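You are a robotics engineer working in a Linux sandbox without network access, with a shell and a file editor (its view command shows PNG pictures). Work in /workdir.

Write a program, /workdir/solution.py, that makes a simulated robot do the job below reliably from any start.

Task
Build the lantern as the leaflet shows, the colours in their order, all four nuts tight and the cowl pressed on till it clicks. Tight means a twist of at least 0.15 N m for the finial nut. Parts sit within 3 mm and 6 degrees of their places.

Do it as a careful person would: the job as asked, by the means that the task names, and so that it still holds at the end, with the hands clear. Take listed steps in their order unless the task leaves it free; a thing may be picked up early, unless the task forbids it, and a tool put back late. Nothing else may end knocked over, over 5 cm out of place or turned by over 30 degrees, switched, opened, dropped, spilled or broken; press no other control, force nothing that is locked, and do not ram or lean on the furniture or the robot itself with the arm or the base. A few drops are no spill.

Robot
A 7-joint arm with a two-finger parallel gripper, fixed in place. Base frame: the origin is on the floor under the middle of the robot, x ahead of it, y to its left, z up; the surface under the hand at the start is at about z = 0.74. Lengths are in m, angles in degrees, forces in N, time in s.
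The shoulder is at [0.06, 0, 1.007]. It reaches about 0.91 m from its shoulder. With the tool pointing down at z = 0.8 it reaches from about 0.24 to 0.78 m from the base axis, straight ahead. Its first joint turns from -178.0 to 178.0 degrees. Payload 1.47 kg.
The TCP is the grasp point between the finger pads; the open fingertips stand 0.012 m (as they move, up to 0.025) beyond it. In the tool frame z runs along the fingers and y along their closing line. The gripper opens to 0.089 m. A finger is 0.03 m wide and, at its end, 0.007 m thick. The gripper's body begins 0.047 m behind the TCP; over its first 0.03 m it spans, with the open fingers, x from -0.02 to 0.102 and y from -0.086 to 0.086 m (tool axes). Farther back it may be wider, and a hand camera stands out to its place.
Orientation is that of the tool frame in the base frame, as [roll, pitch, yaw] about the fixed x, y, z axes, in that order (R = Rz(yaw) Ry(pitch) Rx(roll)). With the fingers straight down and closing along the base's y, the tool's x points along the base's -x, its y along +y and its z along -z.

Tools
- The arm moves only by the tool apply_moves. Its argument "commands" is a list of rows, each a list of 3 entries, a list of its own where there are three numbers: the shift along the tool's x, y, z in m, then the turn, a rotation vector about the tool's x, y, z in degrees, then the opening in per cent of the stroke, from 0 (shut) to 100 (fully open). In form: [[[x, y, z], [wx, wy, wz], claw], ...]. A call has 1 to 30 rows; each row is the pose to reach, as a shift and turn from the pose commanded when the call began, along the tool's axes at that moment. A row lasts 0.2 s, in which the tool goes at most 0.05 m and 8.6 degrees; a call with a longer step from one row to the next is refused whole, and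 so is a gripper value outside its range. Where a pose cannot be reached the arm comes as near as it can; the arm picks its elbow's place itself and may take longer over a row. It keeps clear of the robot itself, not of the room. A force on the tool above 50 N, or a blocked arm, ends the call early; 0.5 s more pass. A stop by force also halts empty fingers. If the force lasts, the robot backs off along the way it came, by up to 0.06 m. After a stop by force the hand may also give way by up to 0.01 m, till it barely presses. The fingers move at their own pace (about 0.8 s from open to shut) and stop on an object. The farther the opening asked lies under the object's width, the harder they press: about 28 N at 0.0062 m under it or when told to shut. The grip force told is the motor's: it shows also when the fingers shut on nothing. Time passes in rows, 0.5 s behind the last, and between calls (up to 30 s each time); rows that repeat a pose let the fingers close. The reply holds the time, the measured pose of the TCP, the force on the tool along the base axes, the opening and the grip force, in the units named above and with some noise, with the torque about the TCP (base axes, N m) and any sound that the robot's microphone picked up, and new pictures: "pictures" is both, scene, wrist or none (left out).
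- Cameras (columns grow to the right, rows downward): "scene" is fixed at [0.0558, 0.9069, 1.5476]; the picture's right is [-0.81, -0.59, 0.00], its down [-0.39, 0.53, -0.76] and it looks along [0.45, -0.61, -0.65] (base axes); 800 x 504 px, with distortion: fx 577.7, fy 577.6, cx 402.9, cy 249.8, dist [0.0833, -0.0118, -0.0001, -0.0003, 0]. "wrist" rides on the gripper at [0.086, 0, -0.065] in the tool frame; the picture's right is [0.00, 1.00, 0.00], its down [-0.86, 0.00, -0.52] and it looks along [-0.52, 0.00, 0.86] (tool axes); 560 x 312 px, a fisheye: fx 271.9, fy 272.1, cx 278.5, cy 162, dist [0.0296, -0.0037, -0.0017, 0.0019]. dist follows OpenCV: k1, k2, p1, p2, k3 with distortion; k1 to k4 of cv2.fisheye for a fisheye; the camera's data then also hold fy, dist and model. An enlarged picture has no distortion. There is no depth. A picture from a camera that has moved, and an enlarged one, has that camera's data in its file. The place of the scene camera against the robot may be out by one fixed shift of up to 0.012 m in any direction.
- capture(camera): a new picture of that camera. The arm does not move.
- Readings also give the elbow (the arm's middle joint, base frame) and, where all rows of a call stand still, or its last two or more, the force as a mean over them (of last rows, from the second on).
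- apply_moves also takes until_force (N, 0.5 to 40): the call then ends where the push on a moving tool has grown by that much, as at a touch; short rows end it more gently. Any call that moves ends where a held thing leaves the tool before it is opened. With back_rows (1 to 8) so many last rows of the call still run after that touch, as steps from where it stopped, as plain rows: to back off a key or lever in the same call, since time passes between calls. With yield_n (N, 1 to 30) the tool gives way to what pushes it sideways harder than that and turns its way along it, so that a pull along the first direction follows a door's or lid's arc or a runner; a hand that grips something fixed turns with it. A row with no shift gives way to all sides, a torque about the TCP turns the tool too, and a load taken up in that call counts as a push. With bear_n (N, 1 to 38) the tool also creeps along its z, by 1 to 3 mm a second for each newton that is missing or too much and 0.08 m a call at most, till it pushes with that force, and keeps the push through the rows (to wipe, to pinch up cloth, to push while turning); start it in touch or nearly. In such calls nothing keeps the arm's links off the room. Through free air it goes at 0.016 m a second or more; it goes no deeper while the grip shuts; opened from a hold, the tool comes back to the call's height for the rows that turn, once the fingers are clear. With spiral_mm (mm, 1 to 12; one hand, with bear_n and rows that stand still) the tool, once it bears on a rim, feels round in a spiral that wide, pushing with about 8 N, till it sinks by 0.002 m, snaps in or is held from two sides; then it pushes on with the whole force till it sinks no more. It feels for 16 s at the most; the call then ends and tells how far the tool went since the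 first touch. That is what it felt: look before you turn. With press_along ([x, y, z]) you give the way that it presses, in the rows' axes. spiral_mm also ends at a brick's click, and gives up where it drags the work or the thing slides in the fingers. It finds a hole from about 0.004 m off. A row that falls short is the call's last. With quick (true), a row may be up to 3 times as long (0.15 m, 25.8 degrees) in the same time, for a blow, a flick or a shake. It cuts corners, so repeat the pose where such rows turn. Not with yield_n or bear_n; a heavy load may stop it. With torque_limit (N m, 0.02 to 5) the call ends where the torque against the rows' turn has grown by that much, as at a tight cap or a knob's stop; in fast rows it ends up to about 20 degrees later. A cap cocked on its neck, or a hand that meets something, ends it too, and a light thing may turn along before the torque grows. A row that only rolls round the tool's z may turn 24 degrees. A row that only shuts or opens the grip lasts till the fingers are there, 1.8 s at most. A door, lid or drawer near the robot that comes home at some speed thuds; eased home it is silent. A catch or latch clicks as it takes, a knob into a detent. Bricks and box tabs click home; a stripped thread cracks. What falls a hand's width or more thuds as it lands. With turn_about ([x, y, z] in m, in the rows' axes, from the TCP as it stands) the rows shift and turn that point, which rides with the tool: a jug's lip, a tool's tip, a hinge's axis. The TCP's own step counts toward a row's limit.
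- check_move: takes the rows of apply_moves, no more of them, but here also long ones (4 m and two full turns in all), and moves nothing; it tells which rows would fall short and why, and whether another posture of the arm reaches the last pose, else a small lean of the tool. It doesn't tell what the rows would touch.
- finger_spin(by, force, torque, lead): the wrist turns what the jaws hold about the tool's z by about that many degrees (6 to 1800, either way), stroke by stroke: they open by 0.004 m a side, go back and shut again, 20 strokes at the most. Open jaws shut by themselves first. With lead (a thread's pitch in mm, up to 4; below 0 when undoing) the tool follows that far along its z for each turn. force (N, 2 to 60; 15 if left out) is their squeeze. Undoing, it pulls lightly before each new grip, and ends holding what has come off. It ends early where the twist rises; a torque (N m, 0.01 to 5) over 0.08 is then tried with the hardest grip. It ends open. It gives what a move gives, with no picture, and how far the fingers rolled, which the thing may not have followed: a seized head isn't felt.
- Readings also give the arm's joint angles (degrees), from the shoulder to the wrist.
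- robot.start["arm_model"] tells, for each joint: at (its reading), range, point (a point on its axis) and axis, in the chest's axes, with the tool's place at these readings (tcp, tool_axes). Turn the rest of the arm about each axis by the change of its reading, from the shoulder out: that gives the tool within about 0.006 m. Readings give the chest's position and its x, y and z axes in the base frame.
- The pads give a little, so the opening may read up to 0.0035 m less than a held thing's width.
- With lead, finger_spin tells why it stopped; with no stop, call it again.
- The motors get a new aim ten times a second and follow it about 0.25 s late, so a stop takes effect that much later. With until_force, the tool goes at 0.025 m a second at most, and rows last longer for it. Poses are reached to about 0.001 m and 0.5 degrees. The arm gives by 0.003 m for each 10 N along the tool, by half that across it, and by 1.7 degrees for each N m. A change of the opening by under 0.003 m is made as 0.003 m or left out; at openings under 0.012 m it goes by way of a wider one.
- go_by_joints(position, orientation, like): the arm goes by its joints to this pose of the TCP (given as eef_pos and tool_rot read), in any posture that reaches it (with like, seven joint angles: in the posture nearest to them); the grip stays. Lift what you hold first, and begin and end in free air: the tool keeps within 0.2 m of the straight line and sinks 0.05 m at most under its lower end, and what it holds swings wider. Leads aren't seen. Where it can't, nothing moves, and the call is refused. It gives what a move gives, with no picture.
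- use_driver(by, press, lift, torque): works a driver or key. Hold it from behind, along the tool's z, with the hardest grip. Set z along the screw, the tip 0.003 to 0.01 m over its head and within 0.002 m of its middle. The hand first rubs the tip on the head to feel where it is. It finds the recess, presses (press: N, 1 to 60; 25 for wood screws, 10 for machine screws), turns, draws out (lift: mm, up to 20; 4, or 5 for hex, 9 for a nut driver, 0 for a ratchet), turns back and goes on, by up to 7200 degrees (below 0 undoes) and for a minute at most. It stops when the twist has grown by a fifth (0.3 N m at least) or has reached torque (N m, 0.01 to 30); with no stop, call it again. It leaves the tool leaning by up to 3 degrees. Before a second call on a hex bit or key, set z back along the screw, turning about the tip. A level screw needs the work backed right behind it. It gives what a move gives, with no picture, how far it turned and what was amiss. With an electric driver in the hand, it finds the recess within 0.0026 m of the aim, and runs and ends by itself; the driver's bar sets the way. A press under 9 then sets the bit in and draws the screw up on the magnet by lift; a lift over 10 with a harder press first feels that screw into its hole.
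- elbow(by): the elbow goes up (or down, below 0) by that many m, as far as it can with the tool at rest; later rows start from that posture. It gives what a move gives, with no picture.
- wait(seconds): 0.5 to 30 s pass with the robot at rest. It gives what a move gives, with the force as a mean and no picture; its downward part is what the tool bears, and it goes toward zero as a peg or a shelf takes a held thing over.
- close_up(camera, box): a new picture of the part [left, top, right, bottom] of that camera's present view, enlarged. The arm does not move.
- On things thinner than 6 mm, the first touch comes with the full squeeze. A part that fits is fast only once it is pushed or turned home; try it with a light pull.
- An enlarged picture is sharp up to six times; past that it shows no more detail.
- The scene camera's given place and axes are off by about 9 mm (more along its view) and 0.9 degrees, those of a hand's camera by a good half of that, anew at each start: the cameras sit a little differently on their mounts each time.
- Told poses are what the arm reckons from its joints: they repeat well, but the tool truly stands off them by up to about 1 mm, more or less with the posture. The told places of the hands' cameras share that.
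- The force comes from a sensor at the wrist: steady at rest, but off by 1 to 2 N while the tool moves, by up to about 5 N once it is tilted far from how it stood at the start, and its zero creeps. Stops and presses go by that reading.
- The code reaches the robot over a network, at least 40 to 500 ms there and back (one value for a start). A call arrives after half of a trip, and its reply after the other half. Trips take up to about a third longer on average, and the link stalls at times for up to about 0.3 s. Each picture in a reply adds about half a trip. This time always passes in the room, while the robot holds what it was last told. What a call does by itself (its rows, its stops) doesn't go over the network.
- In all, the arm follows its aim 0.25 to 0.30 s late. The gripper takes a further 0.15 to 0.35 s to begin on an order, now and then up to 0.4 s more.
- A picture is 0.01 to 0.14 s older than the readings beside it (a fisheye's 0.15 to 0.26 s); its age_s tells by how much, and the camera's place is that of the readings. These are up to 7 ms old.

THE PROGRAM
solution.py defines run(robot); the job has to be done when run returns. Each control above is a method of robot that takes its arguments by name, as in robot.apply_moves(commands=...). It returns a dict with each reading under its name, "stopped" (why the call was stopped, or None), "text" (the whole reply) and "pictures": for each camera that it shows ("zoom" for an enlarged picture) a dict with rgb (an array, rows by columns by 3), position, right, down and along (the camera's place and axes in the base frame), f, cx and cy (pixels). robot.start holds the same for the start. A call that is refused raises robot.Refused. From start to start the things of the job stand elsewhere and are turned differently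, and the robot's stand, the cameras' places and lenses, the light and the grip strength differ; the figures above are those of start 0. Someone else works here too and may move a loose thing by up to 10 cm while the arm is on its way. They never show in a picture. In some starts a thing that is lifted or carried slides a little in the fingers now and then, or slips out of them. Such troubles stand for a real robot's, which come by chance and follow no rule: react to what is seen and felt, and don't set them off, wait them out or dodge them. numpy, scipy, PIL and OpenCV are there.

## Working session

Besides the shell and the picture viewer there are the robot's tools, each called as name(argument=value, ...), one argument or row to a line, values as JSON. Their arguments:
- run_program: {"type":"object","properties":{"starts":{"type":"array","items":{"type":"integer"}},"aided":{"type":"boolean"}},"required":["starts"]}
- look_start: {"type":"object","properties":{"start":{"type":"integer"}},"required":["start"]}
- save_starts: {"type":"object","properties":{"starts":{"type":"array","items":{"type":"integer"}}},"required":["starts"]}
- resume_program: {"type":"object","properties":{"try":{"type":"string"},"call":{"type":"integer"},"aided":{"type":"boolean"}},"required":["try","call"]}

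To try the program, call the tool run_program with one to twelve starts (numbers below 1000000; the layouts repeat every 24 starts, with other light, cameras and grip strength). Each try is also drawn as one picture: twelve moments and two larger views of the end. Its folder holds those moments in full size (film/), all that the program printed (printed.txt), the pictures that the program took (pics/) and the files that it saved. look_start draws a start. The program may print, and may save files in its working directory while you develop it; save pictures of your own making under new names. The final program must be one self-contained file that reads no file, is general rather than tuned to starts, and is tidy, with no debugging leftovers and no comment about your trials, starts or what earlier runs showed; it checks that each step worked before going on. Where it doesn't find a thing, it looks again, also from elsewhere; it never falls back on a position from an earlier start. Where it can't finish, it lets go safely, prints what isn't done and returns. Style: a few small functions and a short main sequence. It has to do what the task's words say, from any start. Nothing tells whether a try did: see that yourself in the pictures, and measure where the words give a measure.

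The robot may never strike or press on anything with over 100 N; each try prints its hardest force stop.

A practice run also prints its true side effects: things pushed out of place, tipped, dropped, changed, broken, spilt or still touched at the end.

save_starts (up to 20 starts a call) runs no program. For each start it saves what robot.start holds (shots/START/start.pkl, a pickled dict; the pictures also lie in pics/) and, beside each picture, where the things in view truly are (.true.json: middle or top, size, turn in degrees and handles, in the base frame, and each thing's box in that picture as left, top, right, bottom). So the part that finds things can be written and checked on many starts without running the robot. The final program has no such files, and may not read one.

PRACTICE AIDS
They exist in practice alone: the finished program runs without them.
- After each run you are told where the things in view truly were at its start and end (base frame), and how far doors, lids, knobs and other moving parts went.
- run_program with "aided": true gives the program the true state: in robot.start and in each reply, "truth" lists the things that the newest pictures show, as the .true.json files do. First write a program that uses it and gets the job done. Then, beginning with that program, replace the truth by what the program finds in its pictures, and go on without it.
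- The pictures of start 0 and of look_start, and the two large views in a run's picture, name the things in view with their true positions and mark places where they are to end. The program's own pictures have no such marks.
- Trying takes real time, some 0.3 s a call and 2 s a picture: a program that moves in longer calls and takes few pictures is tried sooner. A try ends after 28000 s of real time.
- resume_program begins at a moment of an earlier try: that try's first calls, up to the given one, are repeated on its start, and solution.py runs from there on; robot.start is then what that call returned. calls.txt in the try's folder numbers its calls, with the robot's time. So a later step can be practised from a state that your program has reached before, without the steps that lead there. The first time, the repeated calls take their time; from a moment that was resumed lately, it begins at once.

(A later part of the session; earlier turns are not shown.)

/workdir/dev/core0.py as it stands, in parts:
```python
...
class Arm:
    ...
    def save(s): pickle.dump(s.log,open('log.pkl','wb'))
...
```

View /tmp/ends069.png

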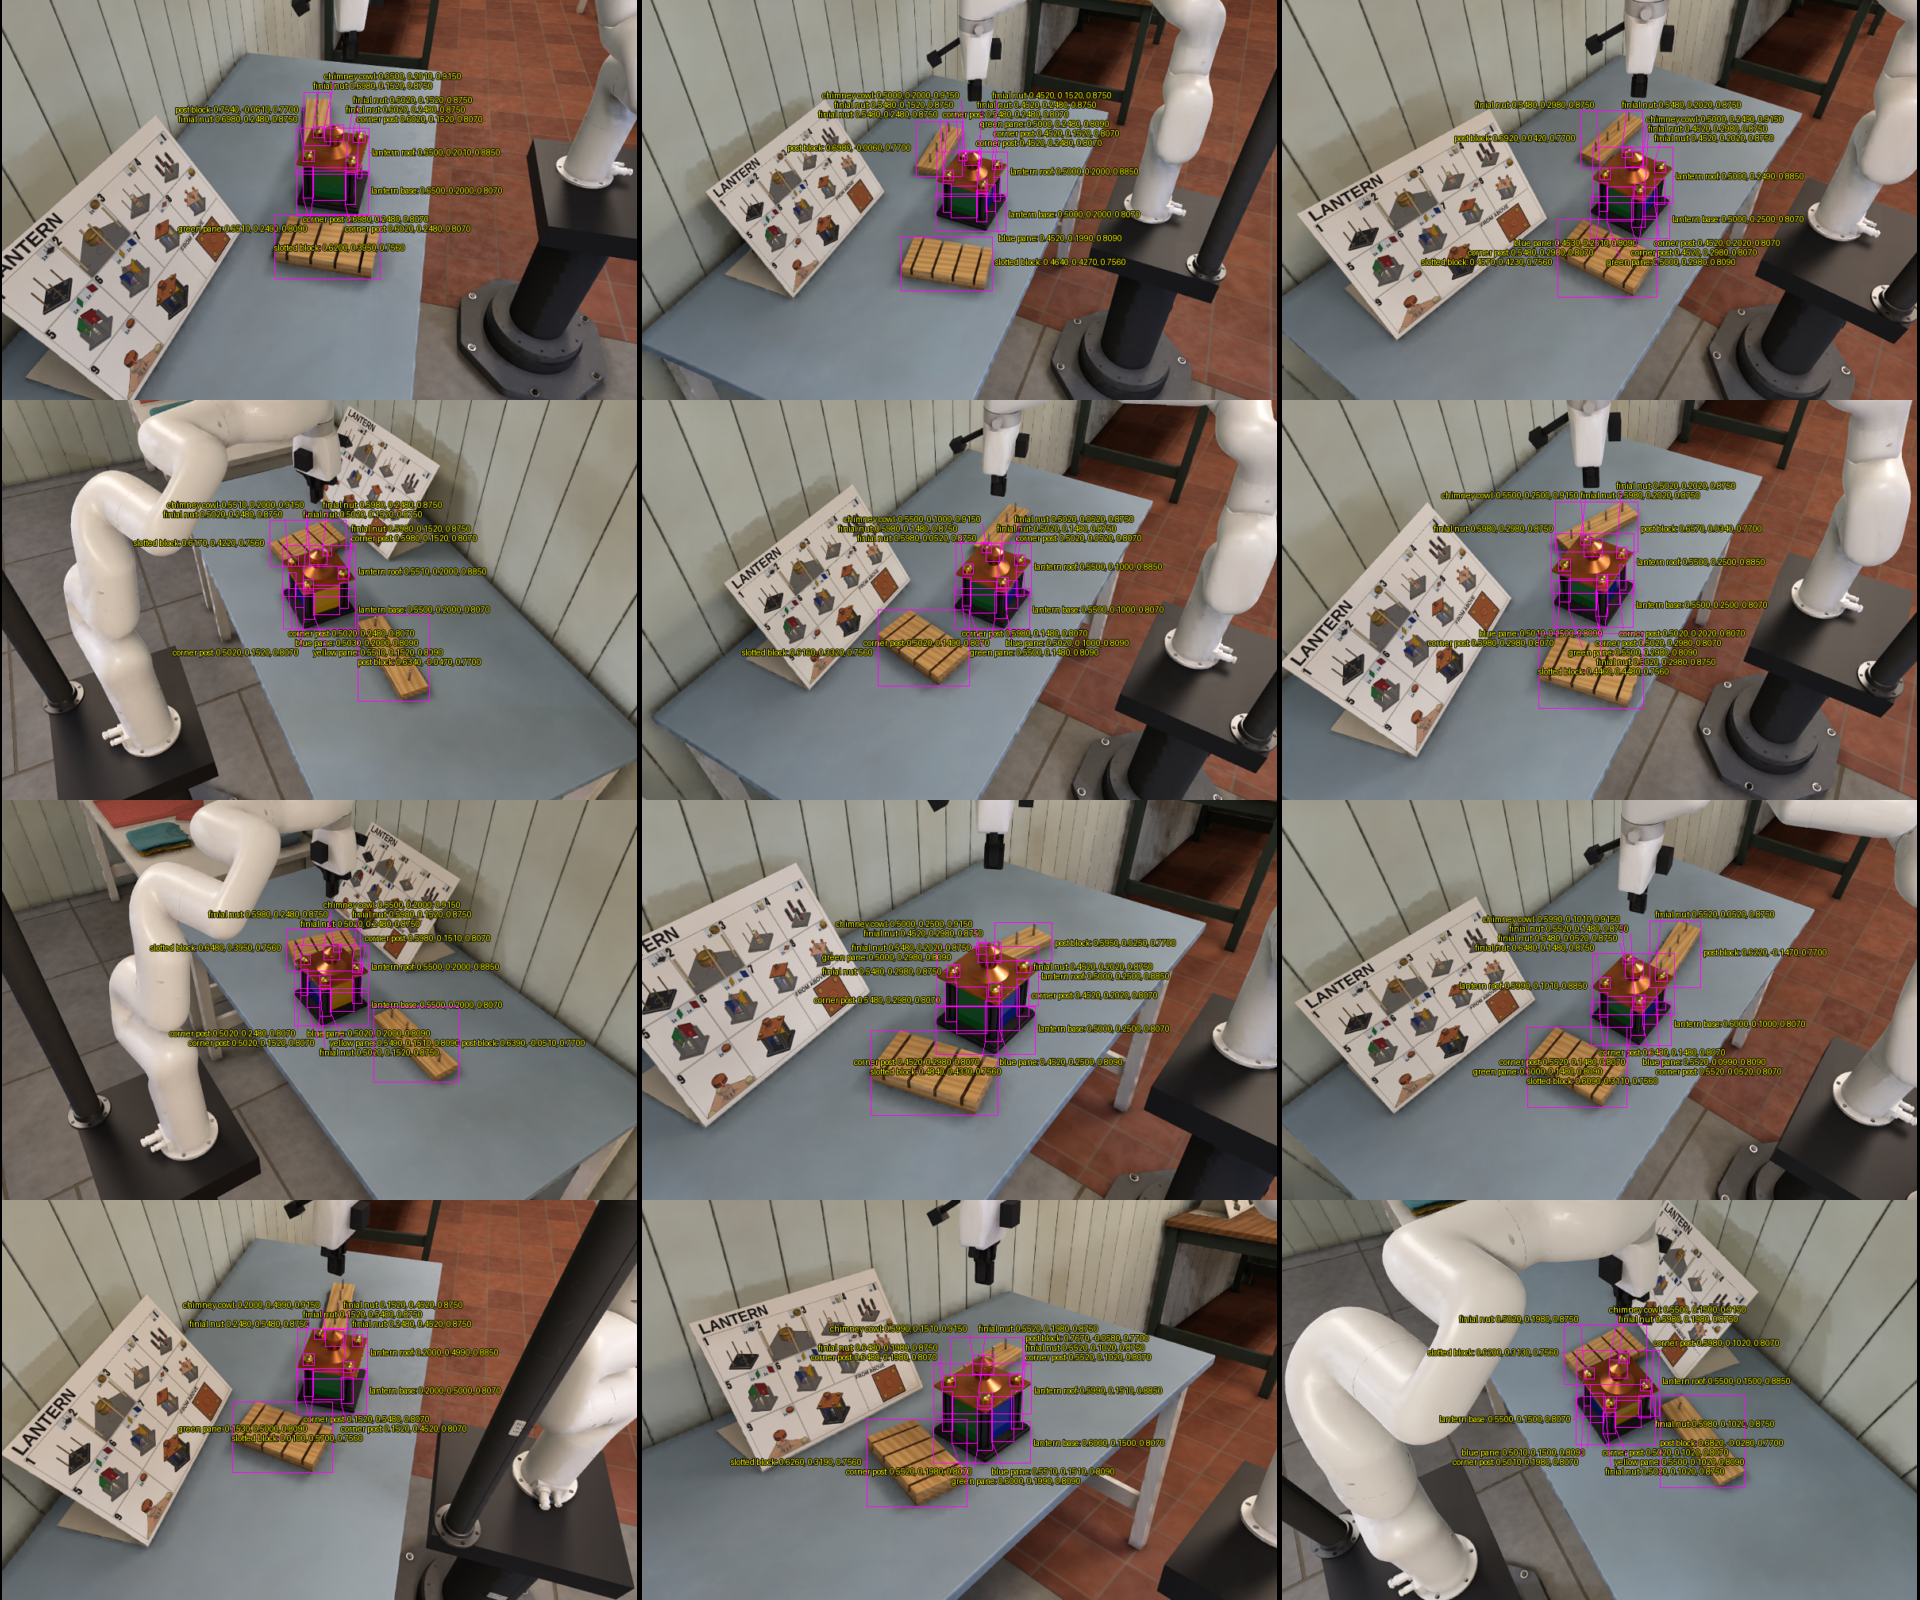

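run_program(
  starts=[144,145,146,147,148,149,150,151,152,153,154,155],
)

```text
start 144: the program ran to its end; ended at 1419 s after 310 calls; force stops 0; side effects: none; picture: runs/070_start144/film.png
truly, at the start (base frame, m): candle socket middle [0.415, 0.31, 0.75], turned -162.0 degrees; votive candle middle [0.429, -0.065, 0.767], turned 36.0 degrees; corner post middle [0.768, 0.061, 0.818], turned -87.0 degrees; blue pane middle [0.599, 0.33, 0.802], turned -81.0 degrees; corner post middle [0.771, 0.001, 0.818], turned -87.0 degrees; yellow pane middle [0.5, 0.315, 0.802], turned -81.0 degrees; corner post middle [0.773, -0.058, 0.818], turned -87.0 degrees; red pane middle [0.648, 0.338, 0.802], turned -81.0 degrees; corner post middle [0.776, -0.118, 0.818], turned -87.0 degrees; green pane middle [0.549, 0.323, 0.802], turned -81.0 degrees; lantern roof middle [0.577, 0.546, 0.766], turned -149.0 degrees; finial nut middle [0.364, 0.156, 0.749], turned 130.0 degrees; finial nut middle [0.372, -0.181, 0.749], turned -75.0 degrees; finial nut middle [0.586, -0.024, 0.749], turned 74.0 degrees; finial nut middle [0.512, -0.026, 0.749], turned -81.0 degrees; chimney cowl middle [0.421, 0.126, 0.753], turned -85.0 degrees
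truly, at the end (base frame, m): corner post middle [0.598, 0.198, 0.807], turned -89.0 degrees; blue pane middle [0.502, 0.149, 0.809], turned -90.0 degrees; corner post middle [0.502, 0.198, 0.807], turned -88.0 degrees; corner post middle [0.502, 0.102, 0.807], turned -90.0 degrees; green pane middle [0.55, 0.198, 0.809], turned 180.0 degrees; lantern roof middle [0.55, 0.15, 0.885], turned 180.0 degrees; finial nut middle [0.598, 0.198, 0.875], turned 80.0 degrees; finial nut middle [0.598, 0.102, 0.875], turned -66.0 degrees; finial nut middle [0.502, 0.102, 0.875], turned 52.0 degrees; finial nut middle [0.502, 0.198, 0.875], turned -101.0 degrees; chimney cowl middle [0.55, 0.15, 0.915], turned 140.0 degrees; lantern base middle [0.55, 0.15, 0.807], turned -90.0 degrees; slotted block middle [0.574, 0.327, 0.756], turned -81.0 degrees; post block middle [0.772, -0.028, 0.77], turned -87.0 degrees
The lantern is built.

start 145: the program ran to its end; ended at 1448 s after 315 calls; force stops 0; side effects: none; picture: runs/070_start145/film.png
truly, at the start (base frame, m): candle socket middle [0.683, 0.108, 0.75], turned -48.0 degrees; votive candle middle [0.549, -0.141, 0.767], turned 152.0 degrees; corner post middle [0.59, 0.142, 0.818], turned -91.0 degrees; blue pane middle [0.449, 0.522, 0.802], turned -87.0 degrees; corner post middle [0.588, 0.082, 0.818], turned -91.0 degrees; yellow pane middle [0.349, 0.517, 0.802], turned -87.0 degrees; corner post middle [0.587, 0.022, 0.818], turned -91.0 degrees; red pane middle [0.499, 0.524, 0.802], turned -87.0 degrees; corner post middle [0.585, -0.037, 0.818], turned -91.0 degrees; green pane middle [0.399, 0.519, 0.802], turned -87.0 degrees; lantern roof middle [0.499, 0.71, 0.766],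 turned 23.0 degrees; finial nut middle [0.618, 0.429, 0.749], turned 148.0 degrees; finial nut middle [0.65, 0.343, 0.749], turned -148.0 degrees; finial nut middle [0.633, 0.277, 0.749], turned 5.0 degrees; finial nut middle [0.737, -0.083, 0.749], turned -60.0 degrees; chimney cowl middle [0.379, 0.22, 0.753], turned -79.0 degrees
truly, at the end (base frame, m): corner post middle [0.452, 0.252, 0.807], turned -91.0 degrees; blue pane middle [0.452, 0.3, 0.809], turned -90.0 degrees; corner post middle [0.452, 0.348, 0.807], turned -179.0 degrees; corner post middle [0.548, 0.348, 0.807], turned -179.0 degrees; green pane middle [0.5, 0.349, 0.809], turned 180.0 degrees; lantern roof middle [0.5, 0.301, 0.885], turned 90.0 degrees; finial nut middle [0.452, 0.252, 0.875], turned 126.0 degrees; finial nut middle [0.548, 0.252, 0.875], turned 146.0 degrees; finial nut middle [0.548, 0.348, 0.875], turned 61.0 degrees; finial nut middle [0.452, 0.348, 0.875], turned -81.0 degrees; chimney cowl middle [0.5, 0.301, 0.915], turned -34.0 degrees; lantern base middle [0.5, 0.3, 0.807], turned -90.0 degrees; slotted block middle [0.424, 0.521, 0.756], turned -87.0 degrees; post block middle [0.587, 0.053, 0.77], turned -92.0 degrees; leaflet middle [0.813, 0.451, 0.873], turned -87.0 degrees
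The lantern is built.

start 146: the program ran to its end; ended at 1406 s after 293 calls; force stops 0; side effects: none; picture: runs/070_start146/film.png
truly, at the start (base frame, m): candle socket middle [0.391, 0.267, 0.75], turned -25.0 degrees; votive candle middle [0.39, 0.134, 0.767], turned -166.0 degrees; corner post middle [0.605, 0.066, 0.818], turned -85.0 degrees; blue pane middle [0.517, 0.409, 0.802], turned -77.0 degrees; corner post middle [0.61, 0.006, 0.818], turned -85.0 degrees; yellow pane middle [0.42, 0.387, 0.802], turned -77.0 degrees; corner post middle [0.616, -0.054, 0.818], turned -85.0 degrees; red pane middle [0.566, 0.421, 0.802], turned -77.0 degrees; corner post middle [0.621, -0.113, 0.818], turned -85.0 degrees; green pane middle [0.468, 0.398, 0.802], turned -77.0 degrees; lantern roof middle [0.699, 0.567, 0.766], turned -89.0 degrees; finial nut middle [0.724, 0.179, 0.749], turned 128.0 degrees; finial nut middle [0.446, 0.058, 0.749], turned 126.0 degrees; finial nut middle [0.621, -0.188, 0.749], turned -45.0 degrees; finial nut middle [0.492, -0.165, 0.749], turned -68.0 degrees; chimney cowl middle [0.479, -0.081, 0.753], turned -18.0 degrees
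truly, at the end (base frame, m): corner post middle [0.598, 0.248, 0.807], turned 180.0 degrees; blue pane middle [0.502, 0.2, 0.809], turned -90.0 degrees; corner post middle [0.502, 0.248, 0.807], turned 0.0 degrees; corner post middle [0.502, 0.152, 0.807], turned -90.0 degrees; green pane middle [0.55, 0.248, 0.809], turned 180.0 degrees; lantern roof middle [0.55, 0.201, 0.885], turned -180.0 degrees; finial nut middle [0.502, 0.152, 0.875], turned 90.0 degrees; finial nut middle [0.598, 0.248, 0.875], turned 121.0 degrees; finial nut middle [0.502, 0.248, 0.875], turned 9.0 degrees; finial nut middle [0.598, 0.152, 0.875], turned -58.0 degrees; chimney cowl middle [0.55, 0.201, 0.915], turned 27.0 degrees; lantern base middle [0.55, 0.2, 0.807], turned -90.0 degrees; slotted block middle [0.493, 0.404, 0.756], turned -77.0 degrees; post block middle [0.612, -0.024, 0.77], turned -85.0 degrees
The lantern is built.

start 147: the program ran to its end; ended at 1404 s after 301 calls; force stops 0; side effects: none; picture: runs/070_start147/film.png
truly, at the start (base frame, m): candle socket middle [0.677, 0.093, 0.75], turned -19.0 degrees; votive candle middle [0.444, -0.318, 0.767], turned 32.0 degrees; corner post middle [0.627, -0.01, 0.818], turned -96.0 degrees; blue pane middle [0.437, 0.35, 0.802], turned -73.0 degrees; corner post middle [0.621, -0.07, 0.818], turned -96.0 degrees; yellow pane middle [0.342, 0.321, 0.802], turned -73.0 degrees; corner post middle [0.616, -0.129, 0.818], turned -96.0 degrees; red pane middle [0.485, 0.365, 0.802], turned -73.0 degrees; corner post middle [0.61, -0.189, 0.818], turned -96.0 degrees; green pane middle [0.389, 0.335, 0.802], turned -73.0 degrees; lantern roof middle [0.589, 0.582, 0.766], turned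 153.0 degrees; finial nut middle [0.328, 0.062, 0.749], turned -107.0 degrees; finial nut middle [0.47, -0.008, 0.749], turned 160.0 degrees; finial nut middle [0.487, -0.2, 0.749], turned 70.0 degrees; finial nut middle [0.385, -0.057, 0.749], turned 159.0 degrees; chimney cowl middle [0.431, -0.157, 0.753], turned -93.0 degrees
truly, at the end (base frame, m): blue pane middle [0.453, 0.15, 0.809], turned -90.0 degrees; corner post middle [0.548, 0.102, 0.807], turned 0.0 degrees; yellow pane middle [0.5, 0.103, 0.809], turned 180.0 degrees; corner post middle [0.452, 0.198, 0.807], turned 1.0 degrees; corner post middle [0.452, 0.103, 0.807], turned -91.0 degrees; lantern roof middle [0.5, 0.15, 0.885], turned 90.0 degrees; finial nut middle [0.548, 0.198, 0.875], turned -98.0 degrees; finial nut middle [0.452, 0.198, 0.875], turned 155.0 degrees; finial nut middle [0.452, 0.102, 0.875], turned 94.0 degrees; finial nut middle [0.548, 0.102, 0.875], turned 168.0 degrees; chimney cowl middle [0.5, 0.15, 0.915], turned -48.0 degrees; lantern base middle [0.5, 0.15, 0.807], turned -90.0 degrees; slotted block middle [0.413, 0.343, 0.756], turned -73.0 degrees; post block middle [0.618, -0.099, 0.77], turned -96.0 degrees
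The lantern is built.

start 148: the program ran to its end; ended at 1425 s after 304 calls; force stops 0; side effects: none; picture: runs/070_start148/film.png
truly, at the start (base frame, m): candle socket middle [0.753, 0.094, 0.75], turned 48.0 degrees; votive candle middle [0.463, -0.243, 0.767], turned 117.0 degrees; corner post middle [0.667, -0.117, 0.818], turned -68.0 degrees; blue pane middle [0.54, 0.279, 0.802], turned -104.0 degrees; corner post middle [0.69, -0.173, 0.818], turned -68.0 degrees; yellow pane middle [0.443, 0.303, 0.802], turned -104.0 degrees; corner post middle [0.712, -0.228, 0.818], turned -68.0 degrees; red pane middle [0.589, 0.267, 0.802], turned -104.0 degrees; corner post middle [0.734, -0.284, 0.818], turned -68.0 degrees; green pane middle [0.492, 0.291, 0.802], turned -104.0 degrees; lantern roof middle [0.629, 0.464, 0.766], turned -99.0 degrees; finial nut middle [0.543, -0.057, 0.749], turned 39.0 degrees; finial nut middle [0.61, -0.037, 0.749], turned -129.0 degrees; finial nut middle [0.51, -0.372, 0.749], turned 122.0 degrees; finial nut middle [0.445, -0.018, 0.749], turned 61.0 degrees; chimney cowl middle [0.536, -0.304, 0.753], turned -122.0 degrees
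truly, at the end (base frame, m): corner post middle [0.648, 0.148, 0.807], turned 0.0 degrees; blue pane middle [0.552, 0.1, 0.809], turned -90.0 degrees; corner post middle [0.552, 0.148, 0.807], turned 0.0 degrees; corner post middle [0.552, 0.052, 0.807], turned -90.0 degrees; green pane middle [0.601, 0.148, 0.809], turned 180.0 degrees; lantern roof middle [0.601, 0.099, 0.885], turned -90.0 degrees; finial nut middle [0.648, 0.052, 0.875], turned 19.0 degrees; finial nut middle [0.552, 0.148, 0.875], turned -62.0 degrees; finial nut middle [0.552, 0.052, 0.875], turned 159.0 degrees; finial nut middle [0.648, 0.148, 0.875], turned 39.0 degrees; chimney cowl middle [0.601, 0.099, 0.915], turned -77.0 degrees; lantern base middle [0.6, 0.1, 0.807], turned -90.0 degrees; slotted block middle [0.516, 0.285, 0.756], turned -104.0 degrees
The lantern is built.

start 149: the program ran to its end; ended at 1417 s after 315 calls; force stops 0; side effects: none; picture: runs/070_start149/film.png
truly, at the start (base frame, m): candle socket middle [0.445, 0.18, 0.75], turned 28.0 degrees; votive candle middle [0.685, -0.123, 0.767], turned -3.0 degrees; corner post middle [0.648, 0.135, 0.818], turned -83.0 degrees; blue pane middle [0.553, 0.474, 0.802], turned -80.0 degrees; corner post middle [0.655, 0.075, 0.818], turned -83.0 degrees; yellow pane middle [0.455, 0.456, 0.802], turned -80.0 degrees; corner post middle [0.662, 0.016, 0.818], turned -83.0 degrees; red pane middle [0.603, 0.482, 0.802], turned -80.0 degrees; corner post middle [0.669, -0.044, 0.818], turned -83.0 degrees; green pane middle [0.504, 0.465, 0.802], turned -80.0 degrees; lantern roof middle [0.47, 0.695, 0.766], turned 136.0 degrees; finial nut middle [0.368, 0.293, 0.749], turned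 112.0 degrees; finial nut middle [0.369, -0.15, 0.749], turned 53.0 degrees; finial nut middle [0.569, 0.136, 0.749], turned -132.0 degrees; finial nut middle [0.432, 0.266, 0.749], turned -135.0 degrees; chimney cowl middle [0.558, 0.043, 0.753], turned -145.0 degrees
truly, at the end (base frame, m): blue pane middle [0.502, 0.3, 0.809], turned -90.0 degrees; corner post middle [0.599, 0.347, 0.807], turned -180.0 degrees; corner post middle [0.502, 0.348, 0.807], turned 1.0 degrees; corner post middle [0.502, 0.252, 0.807], turned -91.0 degrees; green pane middle [0.551, 0.347, 0.809], turned 180.0 degrees; lantern roof middle [0.551, 0.299, 0.885], turned 90.0 degrees; finial nut middle [0.598, 0.252, 0.875], turned 45.0 degrees; finial nut middle [0.598, 0.348, 0.875], turned 106.0 degrees; finial nut middle [0.502, 0.252, 0.875], turned -125.0 degrees; finial nut middle [0.502, 0.348, 0.875], turned 37.0 degrees; chimney cowl middle [0.551, 0.299, 0.915], turned -114.0 degrees; lantern base middle [0.55, 0.3, 0.807], turned -90.0 degrees; slotted block middle [0.529, 0.469, 0.756], turned -80.0 degrees; leaflet middle [0.838, 0.474, 0.873], turned -109.0 degrees; post block middle [0.658, 0.045, 0.77], turned -83.0 degrees
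The lantern is built.

start 150: the program ran to its end; ended at 1584 s after 344 calls; force stops 0; side effects: none; picture: runs/070_start150/film.png
truly, at the start (base frame, m): candle socket middle [0.425, -0.143, 0.75], turned 89.0 degrees; votive candle middle [0.338, 0.088, 0.767], turned 63.0 degrees; corner post middle [0.588, -0.039, 0.818], turned -98.0 degrees; blue pane middle [0.49, 0.289, 0.802], turned -101.0 degrees; corner post middle [0.579, -0.099, 0.818], turned -98.0 degrees; yellow pane middle [0.392, 0.309, 0.802], turned -101.0 degrees; corner post middle [0.571, -0.158, 0.818], turned -98.0 degrees; red pane middle [0.539, 0.279, 0.802], turned -101.0 degrees; corner post middle [0.562, -0.217, 0.818], turned -98.0 degrees; green pane middle [0.441, 0.299, 0.802], turned -101.0 degrees; lantern roof middle [0.488, 0.477, 0.766], turned -69.0 degrees; finial nut middle [0.382, 0.186, 0.749], turned 70.0 degrees; finial nut middle [0.389, 0.018, 0.749], turned -5.0 degrees; finial nut middle [0.727, 0.115, 0.749], turned 124.0 degrees; finial nut middle [0.362, -0.201, 0.749], turned -17.0 degrees; chimney cowl middle [0.375, -0.041, 0.753], turned 36.0 degrees
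truly, at the end (base frame, m): blue pane middle [0.452, 0.101, 0.809], turned -90.0 degrees; corner post middle [0.548, 0.149, 0.807], turned 0.0 degrees; corner post middle [0.452, 0.149, 0.807], turned 1.0 degrees; corner post middle [0.452, 0.052, 0.807], turned -91.0 degrees; green pane middle [0.499, 0.148, 0.809], turned 180.0 degrees; lantern roof middle [0.5, 0.101, 0.885], turned -90.0 degrees; finial nut middle [0.452, 0.148, 0.875], turned 49.0 degrees; finial nut middle [0.548, 0.148, 0.875], turned 126.0 degrees; finial nut middle [0.452, 0.052, 0.875], turned 102.0 degrees; finial nut middle [0.548, 0.052, 0.875], turned 8.0 degrees; chimney cowl middle [0.5, 0.101, 0.915], turned 60.0 degrees; lantern base middle [0.5, 0.1, 0.807], turned -90.0 degrees; slotted block middle [0.466, 0.294, 0.756], turned -101.0 degrees; post block middle [0.575, -0.128, 0.77], turned -98.0 degrees
Setback with the cowl: the cowl has been moved
The lantern is built.

start 151: the program ran to its end; ended at 1613 s after 418 calls; force stops 0; side effects: none; picture: runs/070_start151/film.png
truly, at the start (base frame, m): candle socket middle [0.492, 0.025, 0.75], turned 103.0 degrees; votive candle middle [0.784, 0.022, 0.767], turned 93.0 degrees; corner post middle [0.63, 0.016, 0.818], turned -89.0 degrees; blue pane middle [0.504, 0.375, 0.802], turned -103.0 degrees; corner post middle [0.631, -0.044, 0.818], turned -89.0 degrees; yellow pane middle [0.407, 0.398, 0.802], turned -103.0 degrees; corner post middle [0.632, -0.104, 0.818], turned -89.0 degrees; red pane middle [0.553, 0.364, 0.802], turned -103.0 degrees; corner post middle [0.634, -0.164, 0.818], turned -89.0 degrees; green pane middle [0.456, 0.386, 0.802], turned -103.0 degrees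; lantern roof middle [0.539, 0.614, 0.766], turned -40.0 degrees; finial nut middle [0.707, 0.206, 0.749], turned 31.0 degrees; finial nut middle [0.419, -0.1, 0.749], turned -31.0 degrees; finial nut middle [0.777, -0.12, 0.749], turned 137.0 degrees; finial nut middle [0.693, 0.096, 0.749], turned 68.0 degrees; chimney cowl middle [0.405, 0.248, 0.753], turned 152.0 degrees
truly, at the end (base frame, m): corner post middle [0.598, 0.248, 0.807], turned 180.0 degrees; corner post middle [0.502, 0.248, 0.807], turned 0.0 degrees; corner post middle [0.502, 0.152, 0.807], turned -90.0 degrees; green pane middle [0.55, 0.248, 0.809], turned -180.0 degrees; lantern roof middle [0.55, 0.2, 0.885], turned -90.0 degrees; finial nut middle [0.502, 0.248, 0.875], turned 17.0 degrees; finial nut middle [0.598, 0.248, 0.875], turned -6.0 degrees; finial nut middle [0.502, 0.152, 0.875], turned -168.0 degrees; finial nut middle [0.598, 0.152, 0.875], turned 31.0 degrees; chimney cowl middle [0.55, 0.2, 0.915], turned 47.0 degrees; lantern base middle [0.55, 0.2, 0.807], turned -90.0 degrees; slotted block middle [0.48, 0.381, 0.756], turned -103.0 degrees; post block middle [0.631, -0.074, 0.77], turned -89.0 degrees
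Setback with the nut: the arm was stopped: stopped in row 11: the held thing left the tool; the commanded pose is now the measured one
Setback with the nut: the nut has been moved
Setback with the nut: the arm was stopped: stopped in row 16: the held thing left the tool; the commanded pose is now the measured one
The lantern is built.

start 152: the program ran to its end; ended at 1537 s after 347 calls; force stops 0; side effects: none; picture: runs/070_start152/film.png
truly, at the start (base frame, m): candle socket middle [0.419, -0.136, 0.75], turned 59.0 degrees; votive candle middle [0.468, 0.099, 0.767], turned 13.0 degrees; corner post middle [0.662, 0.075, 0.818], turned -102.0 degrees; blue pane middle [0.502, 0.468, 0.802], turned -67.0 degrees; corner post middle [0.649, 0.016, 0.818], turned -102.0 degrees; yellow pane middle [0.41, 0.429, 0.802], turned -67.0 degrees; corner post middle [0.636, -0.042, 0.818], turned -102.0 degrees; red pane middle [0.548, 0.488, 0.802], turned -67.0 degrees; corner post middle [0.623, -0.101, 0.818], turned -102.0 degrees; green pane middle [0.456, 0.449, 0.802], turned -67.0 degrees; lantern roof middle [0.493, 0.643, 0.766], turned -1.0 degrees; finial nut middle [0.434, 0.167, 0.749], turned 101.0 degrees; finial nut middle [0.447, -0.06, 0.749], turned 67.0 degrees; finial nut middle [0.748, 0.203, 0.749], turned 94.0 degrees; finial nut middle [0.525, -0.079, 0.749], turned -25.0 degrees; chimney cowl middle [0.423, 0.281, 0.753], turned 114.0 degrees
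truly, at the end (base frame, m): corner post middle [0.502, 0.203, 0.807], turned -90.0 degrees; blue pane middle [0.502, 0.25, 0.809], turned -90.0 degrees; corner post middle [0.502, 0.298, 0.807], turned -179.0 degrees; corner post middle [0.598, 0.298, 0.807], turned -180.0 degrees; green pane middle [0.55, 0.299, 0.809], turned -180.0 degrees; lantern roof middle [0.549, 0.25, 0.885], turned 0.0 degrees; finial nut middle [0.598, 0.202, 0.875], turned 109.0 degrees; finial nut middle [0.598, 0.298, 0.875], turned 91.0 degrees; finial nut middle [0.502, 0.202, 0.875], turned 69.0 degrees; finial nut middle [0.502, 0.298, 0.875], turned -31.0 degrees; chimney cowl middle [0.549, 0.25, 0.915], turned -6.0 degrees; lantern base middle [0.55, 0.25, 0.807], turned -90.0 degrees; slotted block middle [0.479, 0.458, 0.756], turned -67.0 degrees; post block middle [0.642, -0.013, 0.77], turned -102.0 degrees
Setback with the candle: the candle has been moved
The lantern is built.

start 153: the program ran to its end; ended at 1526 s after 353 calls; force stops 0; side effects: none; picture: runs/070_start153/film.png
truly, at the start (base frame, m): candle socket middle [0.36, 0.168, 0.75], turned -149.0 degrees; votive candle middle [0.73, -0.071, 0.767], turned -78.0 degrees; corner post middle [0.614, 0.001, 0.818], turned -91.0 degrees; blue pane middle [0.568, 0.3, 0.802], turned -91.0 degrees; corner post middle [0.613, -0.059, 0.818], turned -91.0 degrees; yellow pane middle [0.468, 0.302, 0.802], turned -91.0 degrees; corner post middle [0.612, -0.119, 0.818], turned -91.0 degrees; red pane middle [0.618, 0.299, 0.802], turned -91.0 degrees; corner post middle [0.611, -0.179, 0.818], turned -91.0 degrees; green pane middle [0.518, 0.301, 0.802], turned -91.0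 degrees; lantern roof middle [0.625, 0.466, 0.766], turned -96.0 degrees; finial nut middle [0.453, -0.186, 0.749], turned -47.0 degrees; finial nut middle [0.427, 0.101, 0.749], turned 104.0 degrees; finial nut middle [0.731, -0.143, 0.749], turned 62.0 degrees; finial nut middle [0.683, 0.12, 0.749], turned -171.0 degrees; chimney cowl middle [0.424, -0.033, 0.753], turned -27.0 degrees
truly, at the end (base frame, m): blue pane middle [0.503, 0.15, 0.809], turned -90.0 degrees; corner post middle [0.598, 0.198, 0.807], turned 0.0 degrees; corner post middle [0.502, 0.198, 0.807], turned 1.0 degrees; corner post middle [0.502, 0.102, 0.807], turned -91.0 degrees; green pane middle [0.549, 0.198, 0.809], turned 180.0 degrees; lantern roof middle [0.55, 0.15, 0.885], turned -90.0 degrees; finial nut middle [0.598, 0.102, 0.875], turned -39.0 degrees; finial nut middle [0.598, 0.198, 0.875], turned -53.0 degrees; finial nut middle [0.502, 0.102, 0.875], turned 68.0 degrees; finial nut middle [0.502, 0.198, 0.875], turned -164.0 degrees; chimney cowl middle [0.55, 0.15, 0.915], turned -12.0 degrees; lantern base middle [0.55, 0.15, 0.807], turned -90.0 degrees; slotted block middle [0.542, 0.3, 0.756], turned -91.0 degrees; post block middle [0.612, -0.089, 0.77], turned -91.0 degrees; leaflet middle [0.849, 0.345, 0.873], turned -80.0 degrees
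Setback with the post: the arm was stopped: stopped in row 5: the held thing left the tool; the commanded pose is now the measured one
The lantern is built.

start 154: the program ran to its end; ended at 844 s after 414 calls; force stops 0; side effects: lantern yellow broken; picture: runs/070_start154/film.png
truly, at the start (base frame, m): candle socket middle [0.424, 0.09, 0.75], turned 139.0 degrees; votive candle middle [0.549, -0.142, 0.767], turned -44.0 degrees; corner post middle [0.648, 0.031, 0.818], turned -89.0 degrees; blue pane middle [0.554, 0.435, 0.802], turned -82.0 degrees; corner post middle [0.648, -0.029, 0.818], turned -89.0 degrees; yellow pane middle [0.454, 0.421, 0.802], turned -82.0 degrees; corner post middle [0.649, -0.089, 0.818], turned -89.0 degrees; red pane middle [0.603, 0.441, 0.802], turned -82.0 degrees; corner post middle [0.65, -0.149, 0.818], turned -89.0 degrees; green pane middle [0.504, 0.428, 0.802], turned -82.0 degrees; lantern roof middle [0.467, 0.645, 0.766], turned -32.0 degrees; finial nut middle [0.571, 0.141, 0.749], turned -108.0 degrees; finial nut middle [0.756, 0.011, 0.749], turned 127.0 degrees; finial nut middle [0.403, 0.219, 0.749], turned -80.0 degrees; finial nut middle [0.769, 0.229, 0.749], turned -37.0 degrees; chimney cowl middle [0.501, -0.068, 0.753], turned -106.0 degrees
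truly, at the end (base frame, m): candle socket middle [0.551, 0.251, 0.764], turned 124.0 degrees; votive candle middle [0.551, 0.251, 0.785], turned 1.0 degrees; corner post middle [0.598, 0.298, 0.807], turned -179.0 degrees; blue pane middle [0.553, 0.435, 0.802], turned -82.0 degrees; corner post middle [0.598, 0.202, 0.807], turned 0.0 degrees; yellow pane middle [-2.097, 2.557, -59.985], turned -98.0 degrees; corner post middle [0.502, 0.298, 0.807], turned 0.0 degrees; red pane middle [0.598, 0.25, 0.809], turned -90.0 degrees; corner post middle [0.502, 0.202, 0.807], turned -90.0 degrees; green pane middle [0.55, 0.299, 0.809], turned 180.0 degrees; lantern roof middle [0.467, 0.645, 0.766], turned -32.0 degrees; finial nut middle [0.571, 0.141, 0.749], turned -108.0 degrees; finial nut middle [0.756, 0.011, 0.749], turned 127.0 degrees; finial nut middle [0.403, 0.219, 0.749], turned -80.0 degrees; finial nut middle [0.769, 0.229, 0.749], turned -37.0 degrees; chimney cowl middle [0.501, -0.068, 0.753], turned -106.0 degrees
Setback with the post: the arm was stopped: stopped in row 5: the held thing left the tool; the commanded pose is now the measured one
Setback with the post: the arm was stopped: stopped in row 6: the held thing left the tool; the commanded pose is now the measured one
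Setback with the yellow pane: the arm was stopped: stopped in row 7: the held thing left the tool; the commanded pose is now the measured one
Setback with the yellow pane: no yellow pane was found
Setback with the yellow pane: no yellow pane was found
Setback with the yellow pane: no yellow pane was found
Setback with the yellow pane: no yellow pane was found
Setback with the yellow pane: no yellow pane was found
Setback with the yellow pane: no yellow pane was found
Setback with the yellow pane: no yellow pane was found
Setback with the yellow pane: no yellow pane was found
Setback with the yellow pane: no yellow pane was found
Stopped: the yellow pane could not be fitted. Not fitted: yellow pane, blue pane, roof, nut, nut, nut, nut, cowl

start 155: the program ran to its end; ended at 1543 s after 394 calls; force stops 0; side effects: none; picture: runs/070_start155/film.png
truly, at the start (base frame, m): candle socket middle [0.447, 0.051, 0.75], turned 7.0 degrees; votive candle middle [0.44, 0.113, 0.767], turned 11.0 degrees; corner post middle [0.701, 0.067, 0.818], turned -102.0 degrees; blue pane middle [0.578, 0.401, 0.802], turned -88.0 degrees; corner post middle [0.688, 0.008, 0.818], turned -102.0 degrees; yellow pane middle [0.478, 0.398, 0.802], turned -88.0 degrees; corner post middle [0.676, -0.051, 0.818], turned -102.0 degrees; red pane middle [0.628, 0.403, 0.802], turned -88.0 degrees; corner post middle [0.664, -0.11, 0.818], turned -102.0 degrees; green pane middle [0.528, 0.4, 0.802], turned -88.0 degrees; lantern roof middle [0.583, 0.588, 0.766], turned 52.0 degrees; finial nut middle [0.403, -0.023, 0.749], turned -101.0 degrees; finial nut middle [0.419, -0.192, 0.749], turned -124.0 degrees; finial nut middle [0.57, 0.092, 0.749],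 turned -67.0 degrees; finial nut middle [0.661, 0.175, 0.749], turned -134.0 degrees; chimney cowl middle [0.637, -0.209, 0.753], turned -13.0 degrees
truly, at the end (base frame, m): corner post middle [0.502, 0.202, 0.807], turned -90.0 degrees; blue pane middle [0.502, 0.25, 0.809], turned -90.0 degrees; corner post middle [0.502, 0.298, 0.807], turned -179.0 degrees; yellow pane middle [0.55, 0.203, 0.809], turned -180.0 degrees; corner post middle [0.598, 0.202, 0.807], turned 179.0 degrees; lantern roof middle [0.55, 0.251, 0.885], turned 0.0 degrees; finial nut middle [0.502, 0.298, 0.875], turned -109.0 degrees; finial nut middle [0.598, 0.298, 0.875], turned -115.0 degrees; finial nut middle [0.598, 0.202, 0.875], turned -83.0 degrees; finial nut middle [0.502, 0.202, 0.875], turned -111.0 degrees; chimney cowl middle [0.55, 0.251, 0.915], turned 32.0 degrees; lantern base middle [0.55, 0.25, 0.807], turned -90.0 degrees; slotted block middle [0.553, 0.401, 0.756], turned -88.0 degrees; leaflet middle [0.838, 0.42, 0.873], turned -83.0 degrees
Setback with the roof: the arm was stopped: stopped in row 5: the held thing left the tool; the commanded pose is now the measured one
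Setback with the nut: the nut is not where it was seen
The lantern is built.
```

```bash
cd /workdir && python - <<'P'
from PIL import Image
ims=[]
for s in range(144,156):
    im=Image.open(f'/workdir/runs/070_start{s}/film.png'); ims.append(im.crop((0,600,640,1000)))
W=Image.new('RGB',(640*3,400*4))
for i,im in enumerate(ims): W.paste(im,(640*(i%3),400*(i//3)))
W.save('/tmp/ends070.png')
P
ls runs/070_start154/film runs/070_start154/pics | head -120 | tr '\n' ' '; echo; awk '{print}' runs/070_start154/calls.txt | sed -n 215,262p | tr '\n' ';'; grep -l "broken" runs/*/printed.txt runs/*/log*.txt 2>/dev/null | head; grep -il "shatter\|crack\|break" runs/*/log2.txt 2>/dev/null | head; cat runs/*/log2.txt | grep -o "heard[^|]*" | sort | uniq -c | sort -rn | head
```

```text
runs/070_start154/film: 00_0s.png 01_31s.png 02_79s.png 03_110s.png 04_148s.png 05_213s.png 06_265s.png 07_367s.png 08_461s.png 09_571s.png 10_781s.png 11_844s.png  runs/070_start154/pics: 000_scene.json 000_scene.png 000_wrist.json 000_wrist.png 007_wrist.json 007_wrist.png 009_wrist.json 009_wrist.png 012_wrist.json 012_wrist.png 014_wrist.json 014_wrist.png 016_wrist.json 016_wrist.png 019_wrist.json 019_wrist.png 021_wrist.json 021_wrist.png 023_wrist.json 023_wrist.png 026_zoom.json 026_zoom.png 028_zoom.json 028_zoom.png 031_zoom.json 031_zoom.png 033_zoom.json 033_zoom.png 036_zoom.json 036_zoom.png 038_zoom.json 038_zoom.png 041_zoom.json 041_zoom.png 043_zoom.json 043_zoom.png 049_zoom.json 049_zoom.png 051_zoom.json 051_zoom.png 065_zoom.json 065_zoom.png 067_zoom.json 067_zoom.png 080_zoom.json 080_zoom.png 083_zoom.json 083_zoom.png 110_zoom.json 110_zoom.png 113_zoom.json 113_zoom.png 121_wrist.json 121_wrist.png 123_wrist.json 123_wrist.png 125_wrist.json 125_wrist.png 127_wrist.json 127_wrist.png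 130_wrist.json 130_wrist.png 132_wrist.json 132_wrist.png 134_wrist.json 134_wrist.png 136_wrist.json 136_wrist.png 140_zoom.json 140_zoom.png 142_zoom.json 142_zoom.png 145_zoom.json 145_zoom.png 159_zoom.json 159_zoom.png 161_zoom.json 161_zoom.png 164_zoom.json 164_zoom.png 174_wrist.json 174_wrist.png 176_wrist.json 176_wrist.png 178_wrist.json 178_wrist.png 180_wrist.json 180_wrist.png 182_wrist.json 182_wrist.png 184_wrist.json 184_wrist.png 186_wrist.json 186_wrist.png 189_wrist.json 189_wrist.png 191_zoom.json 191_zoom.png 193_zoom.json 193_zoom.png 196_zoom.json 196_zoom.png 220_zoom.json 220_zoom.png 222_zoom.json 
215 535.0 s apply_moves;216 536.5 s apply_moves;217 538.1 s apply_moves;218 540.1 s apply_moves;219 544.3 s apply_moves;220 544.5 s close_up;221 550.8 s apply_moves;222 551.0 s close_up;223 554.8 s apply_moves;224 556.7 s apply_moves;225 558.7 s apply_moves;226 562.9 s apply_moves;227 564.2 s apply_moves;228 570.6 s apply_moves;229 575.8 s apply_moves;230 577.3 s apply_moves;231 578.7 s apply_moves;232 580.7 s apply_moves;233 583.4 s apply_moves;234 585.5 s go_by_joints;235 590.1 s apply_moves;236 590.4 s close_up;237 595.8 s apply_moves;238 596.0 s close_up;239 599.8 s apply_moves;240 601.8 s apply_moves;241 603.7 s apply_moves;242 605.8 s apply_moves;243 607.2 s apply_moves;244 609.1 s apply_moves;245 611.7 s apply_moves;246 611.9 s capture;247 614.0 s apply_moves;248 614.3 s capture;249 616.4 s apply_moves;250 616.6 s capture;251 618.7 s apply_moves;252 618.9 s capture;253 621.0 s apply_moves;254 621.2 s capture;255 623.3 s apply_moves;256 623.6 s capture;257 625.7 s apply_moves;258 625.9 s capture;259 628.0 s apply_moves;260 628.2 s capture;261 632.1 s apply_moves;262 634.1 s apply_moves;     92 heard: thud
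     41 heard: snap
     15 heard: thud 
      6 heard: thud, thud
      6 heard: snap 
      1 heard: thud, thud, thud
      1 heard', 'stopped in row 8', 'truth', 'pictures'] t: 674.2 
```

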